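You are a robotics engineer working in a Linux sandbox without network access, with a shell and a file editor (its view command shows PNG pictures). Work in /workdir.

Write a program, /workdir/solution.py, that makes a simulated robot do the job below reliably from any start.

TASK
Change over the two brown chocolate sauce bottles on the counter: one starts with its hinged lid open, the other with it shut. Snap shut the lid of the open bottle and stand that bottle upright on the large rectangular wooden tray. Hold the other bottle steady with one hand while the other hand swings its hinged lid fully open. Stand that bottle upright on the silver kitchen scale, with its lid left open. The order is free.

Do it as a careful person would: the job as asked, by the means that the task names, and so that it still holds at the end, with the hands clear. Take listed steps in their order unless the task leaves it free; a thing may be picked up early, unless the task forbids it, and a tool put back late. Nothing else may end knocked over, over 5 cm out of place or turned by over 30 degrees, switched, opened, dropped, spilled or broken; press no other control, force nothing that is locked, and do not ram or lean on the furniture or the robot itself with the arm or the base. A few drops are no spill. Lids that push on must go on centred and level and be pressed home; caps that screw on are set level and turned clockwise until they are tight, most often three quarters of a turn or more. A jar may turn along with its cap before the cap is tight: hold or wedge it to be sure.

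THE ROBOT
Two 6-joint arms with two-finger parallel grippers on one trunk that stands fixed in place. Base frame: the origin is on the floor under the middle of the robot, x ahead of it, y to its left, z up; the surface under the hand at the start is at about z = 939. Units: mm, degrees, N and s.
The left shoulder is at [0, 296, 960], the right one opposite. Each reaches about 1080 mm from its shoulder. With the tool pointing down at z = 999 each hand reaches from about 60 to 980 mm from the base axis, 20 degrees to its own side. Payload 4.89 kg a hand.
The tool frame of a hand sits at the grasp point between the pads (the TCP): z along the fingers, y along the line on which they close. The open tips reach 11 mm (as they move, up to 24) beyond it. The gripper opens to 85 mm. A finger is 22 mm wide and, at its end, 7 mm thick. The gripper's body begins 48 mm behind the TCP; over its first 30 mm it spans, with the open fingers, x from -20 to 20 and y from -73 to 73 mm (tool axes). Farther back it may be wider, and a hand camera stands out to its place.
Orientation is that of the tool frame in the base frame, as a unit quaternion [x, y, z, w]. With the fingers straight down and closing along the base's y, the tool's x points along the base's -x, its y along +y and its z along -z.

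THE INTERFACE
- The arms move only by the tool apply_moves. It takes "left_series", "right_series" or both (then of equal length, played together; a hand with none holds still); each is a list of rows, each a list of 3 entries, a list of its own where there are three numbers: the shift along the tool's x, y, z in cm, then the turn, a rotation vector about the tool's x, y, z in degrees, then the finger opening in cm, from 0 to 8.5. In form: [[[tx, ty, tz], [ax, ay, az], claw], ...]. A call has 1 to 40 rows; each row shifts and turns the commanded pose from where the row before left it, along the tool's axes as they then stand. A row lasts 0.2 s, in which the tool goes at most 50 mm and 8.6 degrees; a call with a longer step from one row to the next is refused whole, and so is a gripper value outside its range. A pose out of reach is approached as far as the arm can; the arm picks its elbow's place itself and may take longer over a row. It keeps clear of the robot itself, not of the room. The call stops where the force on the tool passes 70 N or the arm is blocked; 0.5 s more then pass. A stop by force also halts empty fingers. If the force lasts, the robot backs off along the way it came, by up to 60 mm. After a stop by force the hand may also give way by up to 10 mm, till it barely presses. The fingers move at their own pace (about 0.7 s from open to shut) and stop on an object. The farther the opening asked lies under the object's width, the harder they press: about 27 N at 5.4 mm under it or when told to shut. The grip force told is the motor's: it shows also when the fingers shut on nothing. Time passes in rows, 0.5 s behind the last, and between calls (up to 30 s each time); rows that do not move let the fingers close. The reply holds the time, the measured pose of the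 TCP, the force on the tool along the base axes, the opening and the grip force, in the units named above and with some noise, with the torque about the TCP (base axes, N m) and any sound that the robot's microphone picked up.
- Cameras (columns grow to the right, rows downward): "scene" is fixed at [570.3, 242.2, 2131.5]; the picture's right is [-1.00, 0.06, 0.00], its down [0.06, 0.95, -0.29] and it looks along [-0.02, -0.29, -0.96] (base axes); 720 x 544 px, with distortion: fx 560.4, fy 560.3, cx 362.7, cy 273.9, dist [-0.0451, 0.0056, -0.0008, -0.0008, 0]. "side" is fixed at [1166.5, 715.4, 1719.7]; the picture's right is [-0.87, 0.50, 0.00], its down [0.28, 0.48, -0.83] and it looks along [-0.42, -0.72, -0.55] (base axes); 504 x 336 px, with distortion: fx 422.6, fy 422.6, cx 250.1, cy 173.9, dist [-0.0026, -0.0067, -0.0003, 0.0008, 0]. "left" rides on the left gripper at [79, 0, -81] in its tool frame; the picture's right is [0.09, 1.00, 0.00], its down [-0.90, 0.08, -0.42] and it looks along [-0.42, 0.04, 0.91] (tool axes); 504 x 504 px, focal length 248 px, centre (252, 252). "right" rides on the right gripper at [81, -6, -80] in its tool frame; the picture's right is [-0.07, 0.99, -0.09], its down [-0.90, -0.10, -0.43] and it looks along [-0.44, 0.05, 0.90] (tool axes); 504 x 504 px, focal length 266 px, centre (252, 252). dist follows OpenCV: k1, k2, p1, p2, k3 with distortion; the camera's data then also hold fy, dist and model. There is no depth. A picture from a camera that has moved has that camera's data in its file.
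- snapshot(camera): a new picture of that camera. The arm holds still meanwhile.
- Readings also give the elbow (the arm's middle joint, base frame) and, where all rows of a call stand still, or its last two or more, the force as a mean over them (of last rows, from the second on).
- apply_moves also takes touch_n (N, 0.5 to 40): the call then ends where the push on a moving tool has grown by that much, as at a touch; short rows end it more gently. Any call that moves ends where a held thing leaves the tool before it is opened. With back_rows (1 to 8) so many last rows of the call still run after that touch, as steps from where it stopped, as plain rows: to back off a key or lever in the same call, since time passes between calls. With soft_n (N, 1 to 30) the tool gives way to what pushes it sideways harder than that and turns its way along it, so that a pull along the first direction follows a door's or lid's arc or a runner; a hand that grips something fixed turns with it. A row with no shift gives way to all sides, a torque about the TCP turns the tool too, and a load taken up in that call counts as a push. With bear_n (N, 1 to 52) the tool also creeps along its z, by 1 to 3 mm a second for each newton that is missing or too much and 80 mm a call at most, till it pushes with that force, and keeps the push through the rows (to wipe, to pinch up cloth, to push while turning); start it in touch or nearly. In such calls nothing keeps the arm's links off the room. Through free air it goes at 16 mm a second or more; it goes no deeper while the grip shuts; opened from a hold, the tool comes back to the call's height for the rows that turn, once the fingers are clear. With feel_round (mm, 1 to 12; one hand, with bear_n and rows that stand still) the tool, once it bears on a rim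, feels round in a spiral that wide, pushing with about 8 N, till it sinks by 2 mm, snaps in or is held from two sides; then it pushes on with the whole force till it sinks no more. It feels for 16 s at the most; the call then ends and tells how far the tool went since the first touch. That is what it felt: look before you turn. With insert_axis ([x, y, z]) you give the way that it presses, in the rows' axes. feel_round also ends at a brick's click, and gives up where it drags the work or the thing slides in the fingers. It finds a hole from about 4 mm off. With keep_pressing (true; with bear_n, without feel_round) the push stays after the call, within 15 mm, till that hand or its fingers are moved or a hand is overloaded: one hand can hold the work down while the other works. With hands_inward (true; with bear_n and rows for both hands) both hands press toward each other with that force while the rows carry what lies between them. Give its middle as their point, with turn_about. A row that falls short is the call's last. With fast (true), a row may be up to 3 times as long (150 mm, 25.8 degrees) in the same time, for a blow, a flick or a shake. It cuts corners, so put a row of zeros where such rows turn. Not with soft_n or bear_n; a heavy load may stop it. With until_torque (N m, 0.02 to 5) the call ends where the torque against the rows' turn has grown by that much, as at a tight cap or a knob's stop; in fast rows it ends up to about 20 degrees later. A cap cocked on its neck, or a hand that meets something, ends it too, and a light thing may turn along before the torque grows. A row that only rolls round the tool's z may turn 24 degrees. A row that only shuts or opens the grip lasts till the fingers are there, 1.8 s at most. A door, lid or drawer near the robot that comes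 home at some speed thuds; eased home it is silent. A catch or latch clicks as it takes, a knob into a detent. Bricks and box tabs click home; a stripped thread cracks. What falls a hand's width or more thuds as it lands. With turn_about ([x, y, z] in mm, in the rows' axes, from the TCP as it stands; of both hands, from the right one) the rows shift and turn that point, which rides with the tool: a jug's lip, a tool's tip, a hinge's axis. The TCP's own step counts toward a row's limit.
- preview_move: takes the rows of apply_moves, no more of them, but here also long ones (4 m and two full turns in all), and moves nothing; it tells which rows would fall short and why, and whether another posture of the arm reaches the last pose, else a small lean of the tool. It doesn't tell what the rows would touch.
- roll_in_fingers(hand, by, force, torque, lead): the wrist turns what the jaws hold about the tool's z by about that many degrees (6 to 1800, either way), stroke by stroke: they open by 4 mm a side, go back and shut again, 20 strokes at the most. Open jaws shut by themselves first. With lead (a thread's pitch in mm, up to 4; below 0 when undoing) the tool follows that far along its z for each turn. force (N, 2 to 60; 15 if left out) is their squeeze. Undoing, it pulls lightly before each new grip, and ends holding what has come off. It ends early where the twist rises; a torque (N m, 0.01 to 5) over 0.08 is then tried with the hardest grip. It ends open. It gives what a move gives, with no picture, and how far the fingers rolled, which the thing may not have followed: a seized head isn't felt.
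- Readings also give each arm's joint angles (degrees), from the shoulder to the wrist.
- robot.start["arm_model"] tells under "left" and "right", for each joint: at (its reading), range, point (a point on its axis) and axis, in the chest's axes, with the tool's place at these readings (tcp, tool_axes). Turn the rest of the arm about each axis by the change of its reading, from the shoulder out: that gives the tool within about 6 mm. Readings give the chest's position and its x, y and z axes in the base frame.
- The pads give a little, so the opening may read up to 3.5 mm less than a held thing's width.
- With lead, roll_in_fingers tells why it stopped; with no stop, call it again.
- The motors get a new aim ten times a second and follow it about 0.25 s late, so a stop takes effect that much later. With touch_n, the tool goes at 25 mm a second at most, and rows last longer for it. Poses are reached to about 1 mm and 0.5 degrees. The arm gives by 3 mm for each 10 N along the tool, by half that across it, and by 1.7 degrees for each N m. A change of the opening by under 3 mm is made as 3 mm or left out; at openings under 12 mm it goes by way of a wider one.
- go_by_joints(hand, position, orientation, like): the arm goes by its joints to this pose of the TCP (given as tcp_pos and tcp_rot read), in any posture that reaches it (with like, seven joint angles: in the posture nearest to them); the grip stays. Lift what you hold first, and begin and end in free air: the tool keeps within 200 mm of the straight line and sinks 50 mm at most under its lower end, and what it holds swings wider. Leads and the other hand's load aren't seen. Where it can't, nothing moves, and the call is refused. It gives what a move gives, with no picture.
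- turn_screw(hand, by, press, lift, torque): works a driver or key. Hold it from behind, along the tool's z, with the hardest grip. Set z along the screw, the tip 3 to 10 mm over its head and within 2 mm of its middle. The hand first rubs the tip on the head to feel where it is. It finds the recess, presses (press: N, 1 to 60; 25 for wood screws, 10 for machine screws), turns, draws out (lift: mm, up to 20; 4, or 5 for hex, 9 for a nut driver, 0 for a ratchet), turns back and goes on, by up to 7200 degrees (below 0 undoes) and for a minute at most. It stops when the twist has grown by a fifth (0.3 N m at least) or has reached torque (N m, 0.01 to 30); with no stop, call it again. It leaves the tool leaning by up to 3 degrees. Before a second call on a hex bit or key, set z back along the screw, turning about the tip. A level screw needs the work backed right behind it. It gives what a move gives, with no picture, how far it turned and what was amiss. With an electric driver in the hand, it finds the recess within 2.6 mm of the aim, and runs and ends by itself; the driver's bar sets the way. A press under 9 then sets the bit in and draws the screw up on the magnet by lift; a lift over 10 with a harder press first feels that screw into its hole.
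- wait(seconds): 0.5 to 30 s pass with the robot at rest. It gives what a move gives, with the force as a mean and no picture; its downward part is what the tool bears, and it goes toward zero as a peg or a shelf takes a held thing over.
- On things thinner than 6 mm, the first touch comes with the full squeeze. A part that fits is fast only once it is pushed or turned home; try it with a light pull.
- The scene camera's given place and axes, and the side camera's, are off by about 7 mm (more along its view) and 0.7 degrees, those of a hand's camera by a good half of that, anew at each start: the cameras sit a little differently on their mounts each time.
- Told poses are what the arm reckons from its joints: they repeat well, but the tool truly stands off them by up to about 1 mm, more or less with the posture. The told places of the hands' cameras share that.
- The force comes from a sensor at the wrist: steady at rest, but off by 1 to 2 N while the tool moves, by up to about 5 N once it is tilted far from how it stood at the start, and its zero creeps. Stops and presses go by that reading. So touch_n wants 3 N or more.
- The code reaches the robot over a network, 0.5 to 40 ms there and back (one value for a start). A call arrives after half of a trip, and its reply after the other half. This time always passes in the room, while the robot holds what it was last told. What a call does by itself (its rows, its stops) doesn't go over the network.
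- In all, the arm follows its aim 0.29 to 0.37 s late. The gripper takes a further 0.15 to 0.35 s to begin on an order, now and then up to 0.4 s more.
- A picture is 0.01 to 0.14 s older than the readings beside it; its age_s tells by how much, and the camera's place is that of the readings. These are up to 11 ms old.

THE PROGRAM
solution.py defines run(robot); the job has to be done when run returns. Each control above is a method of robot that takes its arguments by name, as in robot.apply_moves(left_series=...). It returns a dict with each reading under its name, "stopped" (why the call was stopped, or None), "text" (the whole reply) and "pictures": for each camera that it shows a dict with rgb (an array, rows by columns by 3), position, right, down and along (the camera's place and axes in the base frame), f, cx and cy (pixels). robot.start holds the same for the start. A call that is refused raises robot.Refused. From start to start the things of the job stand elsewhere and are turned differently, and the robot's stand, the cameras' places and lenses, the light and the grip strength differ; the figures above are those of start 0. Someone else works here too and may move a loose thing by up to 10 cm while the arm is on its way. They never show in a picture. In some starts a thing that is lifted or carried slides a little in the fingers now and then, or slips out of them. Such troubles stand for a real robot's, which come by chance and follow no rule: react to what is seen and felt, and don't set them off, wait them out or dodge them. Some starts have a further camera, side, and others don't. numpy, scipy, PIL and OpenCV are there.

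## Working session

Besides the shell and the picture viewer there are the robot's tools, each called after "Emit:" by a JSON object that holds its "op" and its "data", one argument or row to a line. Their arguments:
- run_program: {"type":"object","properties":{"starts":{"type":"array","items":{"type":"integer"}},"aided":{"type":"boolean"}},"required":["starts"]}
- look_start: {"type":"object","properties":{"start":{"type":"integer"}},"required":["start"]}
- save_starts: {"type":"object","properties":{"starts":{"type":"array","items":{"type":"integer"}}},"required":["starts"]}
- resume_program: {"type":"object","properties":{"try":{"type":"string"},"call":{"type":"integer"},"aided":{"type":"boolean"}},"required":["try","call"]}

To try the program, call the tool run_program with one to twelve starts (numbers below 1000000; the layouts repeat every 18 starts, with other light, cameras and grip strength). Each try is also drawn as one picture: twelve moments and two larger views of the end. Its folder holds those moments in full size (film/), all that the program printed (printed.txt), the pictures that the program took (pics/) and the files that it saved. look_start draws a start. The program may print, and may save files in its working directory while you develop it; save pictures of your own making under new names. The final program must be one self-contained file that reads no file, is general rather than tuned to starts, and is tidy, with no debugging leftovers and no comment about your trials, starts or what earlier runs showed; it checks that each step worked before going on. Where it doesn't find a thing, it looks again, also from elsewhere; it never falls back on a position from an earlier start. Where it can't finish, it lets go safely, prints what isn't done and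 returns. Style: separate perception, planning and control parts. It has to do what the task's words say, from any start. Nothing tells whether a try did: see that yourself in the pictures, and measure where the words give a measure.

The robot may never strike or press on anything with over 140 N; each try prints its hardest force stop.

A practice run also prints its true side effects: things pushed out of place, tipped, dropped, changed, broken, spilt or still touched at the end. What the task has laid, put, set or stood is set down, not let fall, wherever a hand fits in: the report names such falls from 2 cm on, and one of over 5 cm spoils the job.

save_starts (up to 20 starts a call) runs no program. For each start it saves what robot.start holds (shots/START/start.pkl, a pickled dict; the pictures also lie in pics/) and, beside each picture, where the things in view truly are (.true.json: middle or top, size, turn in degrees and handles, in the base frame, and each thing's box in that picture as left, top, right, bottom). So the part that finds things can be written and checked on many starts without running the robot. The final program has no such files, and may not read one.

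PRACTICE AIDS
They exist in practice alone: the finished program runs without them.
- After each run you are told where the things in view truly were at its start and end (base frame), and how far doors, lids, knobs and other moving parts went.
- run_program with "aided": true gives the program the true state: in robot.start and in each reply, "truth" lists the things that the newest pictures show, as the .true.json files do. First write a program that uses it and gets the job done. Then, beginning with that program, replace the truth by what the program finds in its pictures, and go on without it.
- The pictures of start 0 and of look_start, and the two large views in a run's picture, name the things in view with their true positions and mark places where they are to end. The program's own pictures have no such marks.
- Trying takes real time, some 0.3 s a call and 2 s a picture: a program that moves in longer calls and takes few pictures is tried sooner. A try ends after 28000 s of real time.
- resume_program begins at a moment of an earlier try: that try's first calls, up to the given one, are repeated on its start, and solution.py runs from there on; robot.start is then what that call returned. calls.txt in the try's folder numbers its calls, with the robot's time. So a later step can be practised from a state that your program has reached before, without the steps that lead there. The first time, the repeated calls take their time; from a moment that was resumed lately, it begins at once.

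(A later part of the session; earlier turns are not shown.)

```bash
cd /workdir && ls . src dev runs shots | head -120 && wc -l src/* dev/* && cat src/a_geometry.py src/b_scene.py
```

```text
.:
dev
pics
runs
shots
solution.py
src
start0
v

dev:
base.py
build.sh
e1.py
e2.py
e3.py
e4.py
feat.py
lib.py
mont.py
rect.py
tfit0.py
tik.py
trace.py
tri.py
tscene.py

runs:
002_start1
003_start7
004_start7
005_start7
007_start7

shots:
0
1
10
11
12
13
14
15
16
17
18
19
2
20
21
22
23
24
25
26
27
28
29
3
30
31
32
33
34
35
36
37
4
5
6
7
8
9

src:
a_geometry.py
b_scene.py
c_bottle.py
c_eyes.py
d_plan.py
e_arms.py
f_job.py
  132 src/a_geometry.py
  193 src/b_scene.py
  216 src/c_bottle.py
   97 src/c_eyes.py
  311 src/d_plan.py
  102 src/e_arms.py
  262 src/f_job.py
   72 dev/base.py
    2 dev/build.sh
   20 dev/e1.py
   41 dev/e2.py
   15 dev/e3.py
   17 dev/e4.py
   15 dev/feat.py
   21 dev/lib.py
   13 dev/mont.py
   28 dev/rect.py
   13 dev/tfit0.py
    8 dev/tik.py
   69 dev/trace.py
   25 dev/tri.py
   26 dev/tscene.py
 1698 total
"""Change over two sauce bottles: shut one and stand it on the tray, open the other and stand it on the scale.

Each bottle is first turned by its cap to a pose that suits both arms. One hand then holds its body while the
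other works the lid with shut fingertips, and the holding hand carries it to its goal.
Units are mm, degrees and N; places are in the robot's base frame.
"""
from dataclasses import dataclass, replace

import cv2
import numpy as np
from scipy import ndimage
from scipy.spatial.transform import Rotation

# ======================================================================================================
# Geometry and the shapes of the things
# ======================================================================================================

HANDS = ("left", "right")
OTHER = {"left": "right", "right": "left"}
SIDE = {"left": 1.0, "right": -1.0}
UP = np.array([0.0, 0.0, 1.0])

ROUGH_COUNTER_Z = 939.0
TRAY_SIZE, TRAY_FLOOR, TRAY_SIDE, TRAY_RIM, TRAY_WALL = (460.0, 310.0), 12.0, 45.0, 62.0, 12.0
SCALE_SIZE, SCALE_TOP, PAN_OFFSET = (220.0, 170.0), 18.0, 18.0

# A bottle's frame has its origin under its foot, x from the hinge to the tab and z along its neck.
BODY_DEPTH, BODY_WIDTH = 46.0, 72.0
CAP_RADIUS, CAP_BOTTOM, CAP_TOP = 17.75, 153.5, 166.3
HINGE = np.array([-18.7, 0.0, 167.5])
LID_TOP, TAB_END, TAB_WIDTH, TAB_LEVELS = 175.3, 22.0, 13.0, (169.0, 171.0)
LID_OPEN = 150.0
LABEL_LEVELS, LABEL_WIDTH = (18.0, 78.0), 57.0
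BODY_SECTIONS = (  # height, half depth, half width, squareness
    (0.0, 19.0, 32.0, 3.0), (6.0, 23.0, 36.0, 3.0), (100.0, 23.0, 36.0, 3.0), (112.0, 21.5, 32.5, 2.8),
    (128.0, 18.0, 24.5, 2.4), (153.5, 15.5, 15.5, 2.0))


def wrap(angle):
    return (angle + 180.0) % 360.0 - 180.0


def heading(azimuth):
    """The level unit vector at an azimuth (or at each of many)."""
    a = np.radians(azimuth)
    return np.stack([np.cos(a), np.sin(a), np.zeros_like(a)], axis=-1)


def azimuth_of(vector):
    vector = np.asarray(vector)
    return np.degrees(np.arctan2(vector[..., 1], vector[..., 0]))


def level_distance(a, b):
    return np.linalg.norm((np.asarray(a) - b)[..., :2], axis=-1)


def turn(axis, angle):
    """The matrix of a turn about the x (0), y (1) or z (2) axis."""
    c, s = np.cos(np.radians(angle)), np.sin(np.radians(angle))
    i, j = (axis + 1) % 3, (axis + 2) % 3
    matrix = np.eye(3)
    matrix[i, i], matrix[i, j], matrix[j, i], matrix[j, j] = c, -s, s, c
    return matrix


def tool_axes(azimuth, pitch=90.0):
    """Fingers pointing along an azimuth and `pitch` below the level, closing level, the camera under them."""
    return turn(2, azimuth) @ turn(1, 90.0 + pitch)


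@dataclass(frozen=True, eq=False)
class Bottle:
    foot: np.ndarray
    axes: np.ndarray
    lid: float = 0.0
    size: float = 1.0

    @property
    def front(self):
        """The azimuth from the hinge to the tab of the shut lid."""
        return float(azimuth_of(self.axes[:, 0]))

    @property
    def upright(self):
        return self.axes[2, 2] > np.cos(np.radians(15.0))

    def at(self, height):
        return self.foot + self.axes[:, 2] * height * self.size

    def place(self, points, on_lid=False):
        """Base-frame places of points given in the frame of the shut bottle."""
        swung = (points - HINGE) @ turn(1, -self.lid).T + HINGE
        return self.foot + self.size * np.where(np.asarray(on_lid)[..., None], swung, points) @ self.axes.T


@dataclass(frozen=True, eq=False)
class Rectangle:
    centre: np.ndarray
    yaw: float
    size: tuple

    def depth_of(self, points):
        """How far points lie inside the outline (negative outside)."""
        local = np.abs((points - self.centre) @ turn(2, self.yaw))
        return np.minimum(self.size[0] / 2 - local[..., 0], self.size[1] / 2 - local[..., 1])


class Grid:
    """A level grid over a part of the counter; rows go along x, columns along y."""

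    def __init__(self, low, high, cell):
        self.low, self.cell = np.array(low[:2], float), cell
        x, y = np.meshgrid(np.arange(low[0], high[0], cell), np.arange(low[1], high[1], cell), indexing="ij")
        self.points = np.stack([x, y, np.zeros_like(x)], axis=-1)
        self.shape = x.shape

    @classmethod
    def around(cls, centre, reach, cell):
        return cls(centre - reach, centre + reach, cell)

    def read(self, values, points):
        index = np.rint((points[..., :2] - self.low) / self.cell).astype(int)
        return values[np.clip(index[..., 0], 0, self.shape[0] - 1), np.clip(index[..., 1], 0, self.shape[1] - 1)]

    def distance_to(self, mask):
        return ndimage.distance_transform_edt(~mask) * self.cell if mask.any() else np.full(self.shape, 1e4)


ROOM = Grid((250.0, -850.0), (1450.0, 850.0), 3.0)


# ======================================================================================================
# Perception: pictures, the tray, the scale and the free counter
# ======================================================================================================

def ramp(value, low, high):
    return np.clip((value - low) / (high - low), 0.0, 1.0)


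def disc(radius):
    width = 2 * int(round(radius)) + 1
    return cv2.getStructuringElement(cv2.MORPH_ELLIPSE, (width, width))


def opened(mask, radius):
    return cv2.morphologyEx(mask.astype(np.uint8), cv2.MORPH_OPEN, disc(radius)) > 0


def largest_part(mask):
    labels, count = ndimage.label(mask)
    return labels == 1 + np.argmax(np.bincount(labels.ravel())[1:]) if count else mask


class Picture:
    """A picture with its camera. Colours are kept as logarithms, relative to the counter's colour.

    `mount` corrects the camera's told place (mm) and axes (degrees), both in the camera's own axes.
    `hidden` holds spheres (x, y, z, radius) that stand for the parts of the robot.
    """

    def __init__(self, data, counter_z, mount=None, hidden=()):
        self.position = np.array(data["position"], float)
        self.axes = np.column_stack([data["right"], data["down"], data["along"]])
        self.focal = np.array([data["f"], data.get("fy", data["f"])], float)
        self.centre = np.array([data["cx"], data["cy"]], float) - 0.5
        self.distortion = data.get("dist")
        self.mount = np.zeros(6) if mount is None else mount
        rgb = cv2.GaussianBlur(np.asarray(data["rgb"], np.float32), (0, 0), 0.8)
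        self.shape = rgb.shape[:2]
        self.seen = self._unhidden(hidden)
        self.glare = ramp(rgb.max(axis=2), 215.0, 245.0)
        self.colour = np.log(rgb + 8.0)
        self.colour -= self._counter_colour(counter_z)
        self.light = self.colour[..., 1].copy()
        self.red = self.colour[..., 0] - self.light
        self.yellow = self.light - self.colour[..., 2]

    def project(self, points, mount=None):
        mount = self.mount if mount is None else mount
        local = (points - self.position) @ self.axes - mount[:3]
        a, b, c = np.radians(mount[3:])
        local = local @ np.array([[1.0, -c, b], [c, 1.0, -a], [-b, a, 1.0]])
        flat = np.clip(local[..., :2] / np.maximum(local[..., 2:], 1.0), -3.0, 3.0)
        if self.distortion is not None:
            k1, k2, p1, p2, k3 = self.distortion
            x, y = flat[..., 0], flat[..., 1]
            r2 = np.minimum(x * x + y * y, 1.3)
            gain = 1 + r2 * (k1 + r2 * (k2 + r2 * k3))
            flat = np.stack([x * gain + 2 * p1 * x * y + p2 * (r2 + 2 * x * x),
                             y * gain + 2 * p2 * x * y + p1 * (r2 + 2 * y * y)], axis=-1)
        return flat * self.focal + self.centre

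    @staticmethod
    def at_pixels(layer, pixels):
        """A layer's values at a two-dimensional array of pixels; zero outside the picture."""
        pixels = pixels.astype(np.float32)
        return cv2.remap(np.asarray(layer, np.float32), pixels[..., 0], pixels[..., 1], cv2.INTER_LINEAR)

    def plan(self, layer, grid, z):
        """A layer as it lies on the level plane at height z."""
        return self.at_pixels(layer, self.project(grid.points + UP * z))

    def _unhidden(self, spheres):
        seen = np.ones(self.shape, np.uint8)
        ring = heading(np.arange(0.0, 360.0, 30.0))[:, :2]
        for *centre, radius in spheres:
            ray = np.array(centre) - self.position
            if ray @ self.axes[:, 2] > radius:
                across = np.linalg.svd(ray[None])[2][1:]
                cv2.fillConvexPoly(seen, np.int32(self.project(centre + radius * ring @ across)), 0)
        return seen.astype(np.float32)

    def _counter_colour(self, counter_z):
        """The commonest colour of the bright surface ahead of the robot."""
        grid = Grid((460.0, -550.0), (900.0, 550.0), 8.0)
        samples = self.plan(self.colour, grid, counter_z)[self.plan(self.seen, grid, counter_z) > 0.99]
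        if len(samples) < 100:
            samples = self.colour[::8, ::8].reshape(-1, 3)
        red = samples[:, 0] - samples[:, 1]
        samples = samples[red < np.percentile(red, 20) + 0.1]
        samples = samples[samples[:, 1] >= np.percentile(samples[:, 1], 30)]
        return np.median(samples, axis=0)


def best_rectangle(layer, seen, grid, size, allowed, contrast):
    """The rectangle of about this size whose four sides best follow edges of a plan view, and its score (0 to 1)."""
    layer = cv2.GaussianBlur(layer, (0, 0), 0.7).reshape(*grid.shape, -1)
    along_x, along_y = np.gradient(layer, grid.cell, axis=(0, 1))
    seen = cv2.erode(np.uint8(seen > 0.99), disc(3)) > 0

    def edges_across(azimuth):
        c, s, _ = heading(azimuth)
        across = np.linalg.norm(along_x * c + along_y * s, axis=2)
        aslant = np.linalg.norm(along_y * c - along_x * s, axis=2)
        strength = np.maximum(across - 2.0 * aslant, 0.0)
        return np.where(seen, strength / (strength + contrast), 0.25).astype(np.float32)

    def score(yaw, gain, slack):
        product = np.ones(grid.shape, np.float32)
        for azimuth, span, length in ((yaw, size[0], size[1]), (yaw + 90.0, size[1], size[0])):
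            reach = int(0.42 * length / grid.cell)
            line = np.zeros((2 * reach + 1,) * 2, np.uint8)
            ends = np.int32(16 * (reach + np.outer([-1, 1], reach * heading(azimuth + 90.0)[1::-1])))
            cv2.line(line, tuple(map(int, ends[0])), tuple(map(int, ends[1])), 255, 1, cv2.LINE_AA, 4)
            sides = cv2.filter2D(cv2.dilate(edges_across(azimuth), disc(slack)), -1, np.float32(line / line.sum()))
            for row, column in np.outer([-1, 1], heading(azimuth)[:2] * gain * span / 2 / grid.cell):
                shift = np.float32([[1, 0, column], [0, 1, row]])
                product *= np.maximum(cv2.warpAffine(sides, shift, grid.shape[::-1]), 0.0)
        product = cv2.GaussianBlur(product, (0, 0), 1.0) * allowed
        best = np.unravel_index(np.argmax(product), grid.shape)
        return product[best] ** 0.25, Rectangle(grid.points[best], yaw, (size[0] * gain, size[1] * gain))

    def best_of(options):
        return max((score(*option) for option in options), key=lambda found: found[0])

    rough = best_of((yaw, 1.0, 2) for yaw in np.arange(0.0, 180.0, 4.0))[1]
    rough = best_of((rough.yaw + change, 1.0, 1) for change in np.arange(-3.0, 3.1))[1]
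    quality, found = best_of((rough.yaw, gain, 1) for gain in (0.94, 0.96, 0.98, 1.0, 1.02, 1.04, 1.06))
    return found, quality


def find_tray(picture, counter_z):
    z = counter_z + TRAY_SIDE
    warmth = picture.plan(picture.red + 0.5 * picture.yellow, ROOM, z)
    seen = picture.plan(picture.seen, ROOM, z)
    wood = opened((cv2.GaussianBlur(warmth, (0, 0), 2.0) > 0.13) & (seen > 0.99), 70.0 / ROOM.cell)
    if not wood.any():
        return None
    tray, quality = best_rectangle(warmth, seen, ROOM, TRAY_SIZE, wood, 0.01)
    inside = (tray.depth_of(ROOM.points) > 30.0) & (seen > 0.99)
    return tray if quality > 0.3 and (warmth[inside] > 0.1).mean() > 0.8 else None


def find_scale(picture, counter_z, tray, near=None):
    """The scale, its yaw pointing from the display to the pan."""
    z = counter_z + SCALE_TOP
    grid = ROOM if near is None else Grid.around(near, 290.0, 2.0)
    colour = picture.plan(np.dstack([picture.light, 2.0 * picture.red, 2.0 * picture.yellow]), grid, z)
    seen = picture.plan(picture.seen, grid, z)
    allowed = (seen > 0.99) & (tray.depth_of(grid.points) < -60.0) & (level_distance(grid.points, 0.0) < 1150.0)
    light = np.ascontiguousarray(colour[..., 0])
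    black = ndimage.uniform_filter(np.float32((light < -1.2) & (seen > 0.99)), int(150.0 / grid.cell))
    allowed &= (grid.points[..., 0] > 450.0) & (black < 0.08)
    scale, quality = best_rectangle(colour, seen, grid, SCALE_SIZE, allowed, 0.015)
    if quality < 0.35:
        return None
    marks = cv2.morphologyEx(light, cv2.MORPH_BLACKHAT, disc(14.0 / grid.cell)) * (seen > 0.99)
    lengthwise = (grid.points - scale.centre) @ heading(scale.yaw)
    face = scale.depth_of(grid.points) > 12.0
    if marks[face & (lengthwise > 60.0)].mean() > marks[face & (lengthwise < -60.0)].mean():
        scale = replace(scale, yaw=wrap(scale.yaw + 180.0))
    return scale


def find_counter(picture, counter_z):
    """The counter top: what lies behind the farthest long straight edge across the space close to the robot."""
    offsets, across = np.arange(280.0, 600.0, 3.0), np.arange(-550.0, 551.0, 5.0)
    slants = np.arange(-15.0, 15.1, 0.5)
    strength = np.zeros((len(slants), len(offsets)))
    for row, slant in zip(strength, slants):
        pixels = picture.project(offsets[:, None, None] * heading(slant) + across[:, None] * heading(slant + 90.0)
                                 + UP * counter_z)
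        seen = ndimage.minimum_filter(picture.at_pixels(picture.seen, pixels), 7) > 0.99
        rise = ndimage.gaussian_filter(picture.at_pixels(picture.light, pixels), (1.0, 2.0), order=(1, 0))
        for i in np.flatnonzero(seen.sum(axis=1) > 90):
            row[i] = np.percentile(rise[i, seen[i]], 30)
    best = strength.max(axis=0)
    peaks = np.flatnonzero((best == ndimage.maximum_filter(best, 9)) & (best > 0.012))
    if not len(peaks):
        return None
    slant = slants[np.argmax(strength[:, peaks[-1]])]
    return Rectangle(heading(slant) * (offsets[peaks[-1]] + 400.0), slant, (800.0, 1700.0))


def find_clutter(picture, counter_z):
    """A mask over the room's grid of all that doesn't look like bare counter."""
    red, yellow, light, seen = (cv2.GaussianBlur(picture.plan(layer, ROOM, counter_z), (0, 0), 1.0)
                                for layer in (picture.red, picture.yellow, picture.light, picture.seen))
    slope = np.hypot(*np.gradient(light, ROOM.cell))
    plain = (np.abs(red) < 0.08) & (np.abs(yellow) < 0.14) & (light > -0.6) & (slope < 0.012)
    shiny = (ndimage.minimum_filter(light, 5) > -0.2) & (red < 0.08)
    return opened(~plain & ~shiny & (seen > 0.99), 4)
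```

```bash
cd /workdir && cat src/c_bottle.py src/c_eyes.py
```

```text
# ======================================================================================================
# Perception: the bottles, by fitting their outline to pictures
# ======================================================================================================

def section(height, half_depth, half_width, squareness=2.0):
    c, s, _ = heading(np.arange(0.0, 360.0, 11.25)).T
    radius = (np.abs(c) ** squareness + np.abs(s) ** squareness) ** (-1.0 / squareness)
    return np.column_stack([half_depth * radius * c, half_width * radius * s, np.full_like(c, height)])


def bottle_model():
    """The corners of the bottle's convex parts, which of them ride on the lid, and each part's share of them.

    The last part is the white label on the hinge's side.
    """
    body = [section(*row) for row in BODY_SECTIONS]
    cap = [section(height, CAP_RADIUS, CAP_RADIUS) for height in (CAP_BOTTOM, CAP_TOP)]
    lid = [cap[1], section(LID_TOP - 1.2, CAP_RADIUS, CAP_RADIUS), section(LID_TOP, CAP_RADIUS - 1.2, CAP_RADIUS - 1.2)]
    tab = [[x, y * TAB_WIDTH / 2, z] for x in (CAP_RADIUS - 2.0, TAB_END) for y in (-1, 1) for z in TAB_LEVELS]
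    label = np.vstack([section(height, *BODY_SECTIONS[1][1:]) for height in LABEL_LEVELS])
    label = label[(label[:, 0] < 0) & (np.abs(label[:, 1]) <= LABEL_WIDTH / 2)]
    parts = [np.vstack(part) for part in (body[:4], body[3:5], body[4:], cap, lid, tab, label)]
    ends = np.cumsum([0] + [len(part) for part in parts])
    on_lid = np.zeros(ends[-1], bool)
    on_lid[ends[4]:ends[6]] = True
    return np.vstack(parts), on_lid, [slice(a, b) for a, b in zip(ends, ends[1:])]


CORNERS, ON_LID, PARTS = bottle_model()


class BottleView:
    """A picture with the layers that tell the bottles' dark red plastic from the counter, tray and robot."""

    def __init__(self, picture, tray, counter_z):
        self.picture, self.seen = picture, picture.seen.copy()
        r, g, b = np.moveaxis(np.exp(picture.colour), 2, 0)
        self.tone = r - 2.5 * g + 0.5 * b
        red, yellow = (cv2.GaussianBlur(layer, (0, 0), 1.0) for layer in (picture.red, picture.yellow))
        self.likeness = ramp(red, 0.04, 0.13) * ramp(-picture.light, 0.1, 0.35)
        box = [(x * (tray.size[0] / 2 + 15.0), y * (tray.size[1] / 2 + 15.0), counter_z + z)
               for x in (-1, 1) for y in (-1, 1) for z in (0.0, TRAY_RIM)]
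        over_tray = np.zeros(picture.shape, np.uint8)
        corners = picture.project(tray.centre + np.array(box) @ turn(2, tray.yaw).T)
        cv2.fillConvexPoly(over_tray, cv2.convexHull(np.int32(corners)), 1)
        wood = (over_tray > 0) & (red > 0.1) & (picture.light > -1.1) & (picture.seen > 0)
        if wood.sum() > 3000:
            hue = red - yellow
            unlike = (np.median(picture.light[wood]) - picture.light) / 1.2 + (hue - np.median(hue[wood])) / 0.35
            self.likeness *= np.where(over_tray, ramp(unlike, 0.35, 0.75), 1.0)

    def leave_out(self, bottle):
        """Take no more notice of the pixels that this other bottle covers."""
        self.seen *= 1 - cv2.dilate(silhouette(self.picture, bottle), disc(2))


def outlines(picture, bottle):
    """The pixels of all the model's corners and, for each part, the indices of those on its outline."""
    pixels = picture.project(bottle.place(CORNERS, ON_LID)).astype(np.float32)
    return pixels, [part.start + cv2.convexHull(pixels[part], returnPoints=False)[:, 0] for part in PARTS]


def silhouette(picture, bottle):
    pixels, hulls = outlines(picture, bottle)
    mask = np.zeros(picture.shape, np.uint8)
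    for hull in hulls:
        cv2.fillConvexPoly(mask, np.int32(np.rint(pixels[hull])), 1)
    return mask


def agreement(views, bottle):
    """How many more pixels speak for the bottle than against it, and how many show it at all."""
    total = area = 0.0
    for view in views:
        pixels, hulls = outlines(view.picture, bottle)
        left, top = np.clip(pixels.min(axis=0), 0, view.picture.shape[::-1]).astype(int)
        right, bottom = np.clip(pixels.max(axis=0) + 2, 0, view.picture.shape[::-1]).astype(int)
        if right > left and bottom > top:
            mask = np.zeros((bottom - top, right - left), np.uint8)
            for hull, value in zip(hulls, (1, 1, 1, 1, 1, 1, 2)):
                facing = (view.picture.position - bottle.foot) @ bottle.axes[:, 0] < -BODY_DEPTH / 2
                if value == 1 or facing:
                    cv2.fillConvexPoly(mask, np.int32(8 * (pixels[hull] - (left, top))), value, cv2.LINE_8, 3)
            seen, likeness = view.seen[top:bottom, left:right], view.likeness[top:bottom, left:right]
            votes = seen * (2.0 * likeness - 1.0)
            total += votes[mask == 1].sum() - (seen * likeness)[mask == 2].sum()
            area += seen[mask == 1].sum()
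    return total, area


def nudged(bottle, change):
    """The bottle shifted by change[:3], turned about its middle by change[3:6], with its lid and size changed."""
    spin = turn(0, change[3]) @ turn(1, change[4]) @ turn(2, change[5])
    middle = bottle.at(80.0)
    return Bottle(middle + spin @ (bottle.foot - middle) + change[:3], spin @ bottle.axes,
                  bottle.lid + change[6], bottle.size + change[7])


def climb(views, bottle, rounds=(8.0, 4.0, 2.0)):
    """Improve a bottle's level place, turn and lid angle by trial steps."""
    best = agreement(views, bottle)[0]
    for step in rounds:
        changes = [sign * step * gain * np.eye(8)[index]
                   for index, gain in ((0, 1.0), (1, 1.0), (5, 1.5), (6, 2.0)) for sign in (-1, 1)]
        for _ in range(6):
            before = best
            for change in changes:
                trial = nudged(bottle, change)
                score = agreement(views, trial)[0] if 0.0 <= trial.lid <= LID_OPEN else -np.inf
                if score > best:
                    best, bottle = score, trial
            if best == before:
                break
    return best, bottle


def standing_places(views, feet):
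    """For each of a grid of places, how much (-1 to 1) it looks as if a bottle stood there."""
    feet_in_rows = feet.reshape(feet.shape[0], -1, 1, 3)

    def likeness_at(offsets):
        total = weight = 0.0
        for view in views:
            pixels = view.picture.project(feet_in_rows + offsets).reshape(feet.shape[0], -1, 2)
            total = total + view.picture.at_pixels(view.likeness * view.seen, pixels)
            weight = weight + view.picture.at_pixels(view.seen, pixels)
        total, weight = (layer.reshape(*feet.shape[:2], -1).sum(axis=2) for layer in (total, weight))
        return total / np.maximum(weight, 0.6 * len(offsets))

    inside = np.vstack([section(height, 10.0, 10.0)[::8] for height in (10.0, 50.0, 90.0, 115.0, 140.0, 165.0)])
    return likeness_at(inside) - 0.8 * likeness_at(section(125.0, 62.0, 62.0)[::2])


def find_standing(views, feet, size):
    """The upright bottle that best explains the pictures, at or near one of a grid of places."""
    votes = standing_places(views, feet)
    foot = feet[np.unravel_index(np.argmax(cv2.GaussianBlur(votes, (0, 0), 1.0)), votes.shape)]
    trials = [Bottle(foot, turn(2, front), lid, size) for front in np.arange(0.0, 360.0, 20.0)
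              for lid in (10.0, 75.0, 140.0)]
    trials.sort(key=lambda bottle: -agreement(views, bottle)[0])
    trials = trials[:3] + [nudged(trials[0], 180.0 * np.eye(8)[5])]
    return max((climb(views, trial) for trial in trials), key=lambda found: found[0])[1]


def edge_matches(view, bottle, reach):
    """Points on the model's outline, their outward normals in the picture, and the edges found along these."""
    pixels, hulls = outlines(view.picture, bottle)
    first, second, shares = [], [], []
    for hull in hulls[:-1]:
        ring = np.append(hull, hull[0])
        run = np.append(0.0, np.cumsum(np.linalg.norm(np.diff(pixels[ring], axis=0), axis=1)))
        stations = np.interp(np.arange(0.7, run[-1], 2.5), run, np.arange(len(ring)))
        index = np.minimum(stations.astype(int), len(hull) - 1)
        first, second, shares = first + [ring[index]], second + [ring[index + 1]], shares + [stations - index]
    first, second, shares = np.concatenate(first), np.concatenate(second), np.concatenate(shares)[:, None]
    along = pixels[second] - pixels[first]
    spots = pixels[first] + shares * along
    normals = along[:, ::-1] * [1, -1] / np.maximum(np.linalg.norm(along, axis=1, keepdims=True), 1e-6)
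    points = CORNERS[first] + shares * (CORNERS[second] - CORNERS[first])
    usable = ~((points[:, 0] < 0) & (np.abs(points[:, 1]) < LABEL_WIDTH / 2 + 6.0)
               & (points[:, 2] > LABEL_LEVELS[0] - 6.0) & (points[:, 2] < LABEL_LEVELS[1] + 6.0))
    for hull in hulls[:-1]:
        sides = np.roll(pixels[hull], -1, axis=0) - pixels[hull]
        beside = (spots + 1.5 * normals)[:, None] - pixels[hull]
        usable &= (sides[:, 0] * beside[..., 1] - sides[:, 1] * beside[..., 0]).min(axis=1) < 0
    steps = np.arange(-reach - 1.0, reach + 1.01, 0.5)
    lines = spots[:, None] + steps[:, None] * normals[:, None]
    usable &= view.picture.at_pixels(view.seen, lines).min(axis=1) > 0.99
    tone = view.picture.at_pixels(view.tone, lines)
    fall = np.maximum(tone[:, :-4] - tone[:, 4:], 0.0)
    steps = steps[2:-2]
    peak = steps[np.argmax(fall * np.exp(-0.5 * (steps / reach) ** 2), axis=1)]
    around = fall ** 3 * (np.abs(steps - peak[:, None]) <= 1.5) + 1e-12
    offsets = around @ steps / around.sum(axis=1)
    weights = ramp(fall.max(axis=1), 0.04, 0.15)
    return [array[usable] for array in
            (points, ON_LID[first], normals, spots + offsets[:, None] * normals, weights)]


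def refine(views, bottle, spread, mount_spread=np.zeros(6), reaches=(8.0, 6.0, 4.0, 3.0, 2.5, 2.5)):
    """Fit the outline to the edges in pictures of one camera.

    `spread` and `mount_spread` tell how far each of the values (see `nudged` and `Picture`) may be off.
    Gives the bottle, the camera's mount and the share of the outline that lies on edges.
    """
    spreads, first_mount = np.append(spread, mount_spread), views[0].picture.mount
    values, share = np.zeros(14), 0.0

    def unpack(values):
        return nudged(bottle, values[:8] * spreads[:8]), first_mount + values[8:] * spreads[8:]

    def misses(values, matches):
        trial, mount = unpack(values)
        return np.concatenate([np.sum(normals * (view.picture.project(trial.place(points, on_lid), mount) - edges), 1)
                               for view, (points, on_lid, normals, edges, _) in zip(views, matches)])

    for reach in reaches:
        trial, mount = unpack(values)
        for view in views:
            view.picture.mount = mount
        matches = [edge_matches(view, trial, reach) for view in views]
        weights = np.concatenate([match[4] for match in matches])
        if weights.sum() < 15.0:
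            share = 0.0
            break
        for _ in range(3):
            miss = misses(values, matches)
            slopes = np.column_stack([(misses(values + 1e-3 * unit, matches) - miss) / 1e-3 for unit in np.eye(14)])
            weighted = slopes.T * weights / (1.0 + (miss / (0.4 * reach)) ** 2) / 2.0 ** 2
            values = values - np.linalg.solve(weighted @ slopes + np.eye(14), weighted @ miss + values)
        share = np.mean((np.abs(misses(values, matches)) < 1.5) & (weights > 0.2))
    for view in views:
        view.picture.mount = first_mount
    return *unpack(values), share


@dataclass
class Scene:
    counter_z: float = ROUGH_COUNTER_Z
    counter: Rectangle = None
    tray: Rectangle = None
    scale: Rectangle = None
    clutter: np.ndarray = None

    @property
    def pan(self):
        return self.scale.centre + heading(self.scale.yaw) * PAN_OFFSET + UP * (self.counter_z + SCALE_TOP)

    def grounded(self, points):
        """The points, each moved to the height of the surface there."""
        rise = TRAY_FLOOR * (self.tray.depth_of(points) > 0) + SCALE_TOP * (self.scale.depth_of(points) > 0)
        return points * [1, 1, 0] + UP * np.asarray(self.counter_z + rise)[..., None]


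class Eyes:
    """Takes pictures and keeps what they told about the scene and about the cameras' own mounts."""

    HAND_MOUNT_SPREAD = np.array([4.0, 4.0, 7.0, 0.4, 0.4, 0.4])

    def __init__(self, robot, robot_spheres):
        self.robot, self.robot_spheres = robot, robot_spheres
        self.fixed_cameras = [camera for camera in ("scene", "side") if camera in robot.start["pictures"]]
        self.scene, self.mounts = Scene(), {}

    def picture(self, camera):
        hidden = [self.robot_spheres(hand)[:9] if hand == camera else self.robot_spheres(hand) + [0, 0, 0, 8.0]
                  for hand in HANDS]
        data = self.robot.snapshot(camera=camera)["pictures"][camera]
        return Picture(data, self.scene.counter_z, self.mounts.get(camera), np.vstack(hidden))

    def view(self, picture, others=()):
        view = BottleView(picture, self.scene.tray, self.scene.counter_z)
        for other in others:
            view.leave_out(other)
        return view

    def read_scene(self, picture):
        """Take over what an overview shows of the counter, tray and scale; tells whether all are known now."""
        scene, z = self.scene, self.scene.counter_z
        scene.counter = scene.counter or find_counter(picture, z)
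        scene.tray = find_tray(picture, z) or scene.tray
        scene.scale = scene.tray and find_scale(picture, z, scene.tray) or scene.scale
        return bool(scene.counter and scene.scale)

    def spot_bottles(self, picture, size):
        """The bottles, two at most, that an overview shows."""
        scene, view, bottles = self.scene, self.view(picture), []
        feet = scene.grounded(Grid((380.0, -520.0), (1100.0, 520.0), 7.0).points)
        for _ in range(4):
            bottle = find_standing([view], feet, size)
            votes, area = agreement([view], bottle)
            if votes > 0.3 * area and scene.counter.depth_of(bottle.foot) > -20.0:
                bottles.append((votes, bottle))
            view.leave_out(bottle)
        return [bottle for _, bottle in sorted(bottles, key=lambda found: -found[0])[:2]]

    def read_clutter(self, picture, bottles):
        scene, z = self.scene, self.scene.counter_z
        known = (scene.tray.depth_of(ROOM.points) > 0) | (scene.scale.depth_of(ROOM.points) > 0)
        for bottle in bottles:
            known |= picture.plan(silhouette(picture, bottle), ROOM, z) > 0
        strange = find_clutter(picture, z) & (scene.counter.depth_of(ROOM.points) > 35.0)
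        scene.clutter = opened(strange & (ROOM.distance_to(known) > 35.0), 5)

    def study(self, hand, views, rough):
        """Find a bottle, and with it how the hand's camera really sits, from views that differ in turn and tilt."""
        feet = self.scene.grounded(Grid.around(rough.foot, 140.0, 5.0).points)
        bottle = find_standing(views, feet, rough.size)
        bottle, mount, share = refine(views, bottle, [20, 20, 10, 0, 0, 20, 20, 0.02], self.HAND_MOUNT_SPREAD,
                                      (12.0, 12.0, 8.0, 8.0, 6.0, 4.0, 3.0, 2.5, 2.5))
        if share < 0.55:
            return None
        self.mounts[hand] = mount
        self.scene.counter_z += (bottle.foot - self.scene.grounded(bottle.foot))[2] / len(self.mounts)
        return bottle

    def align(self, picture, spotted, exact):
        """Correct the fixed camera's place by where it shows bottles whose true places are known."""
        error = np.mean([b.at(120.0) - a.at(120.0) for a, b in zip(spotted, exact)], axis=0)
        self.mounts["scene"] = picture.mount + np.append(error @ picture.axes, np.zeros(3))

    def find_near(self, views, expected, reach):
        """The upright bottle within `reach` of where it's expected, if the views show one clearly."""
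        feet = self.scene.grounded(Grid.around(expected.foot, reach, 5.0).points)
        found = []
        for trial, favour in ((expected, 1.03), (find_standing(views, feet, expected.size), 1.0)):
            bottle, _, share = refine(views, trial, [10, 10, 1.5, 0, 0, 15, 15, 0])
            votes, area = agreement(views, bottle)
            if share > 0.45 and votes > 0.3 * area:
                found.append((votes * favour, bottle))
        return max(found, key=lambda option: option[0])[1] if found else None
```

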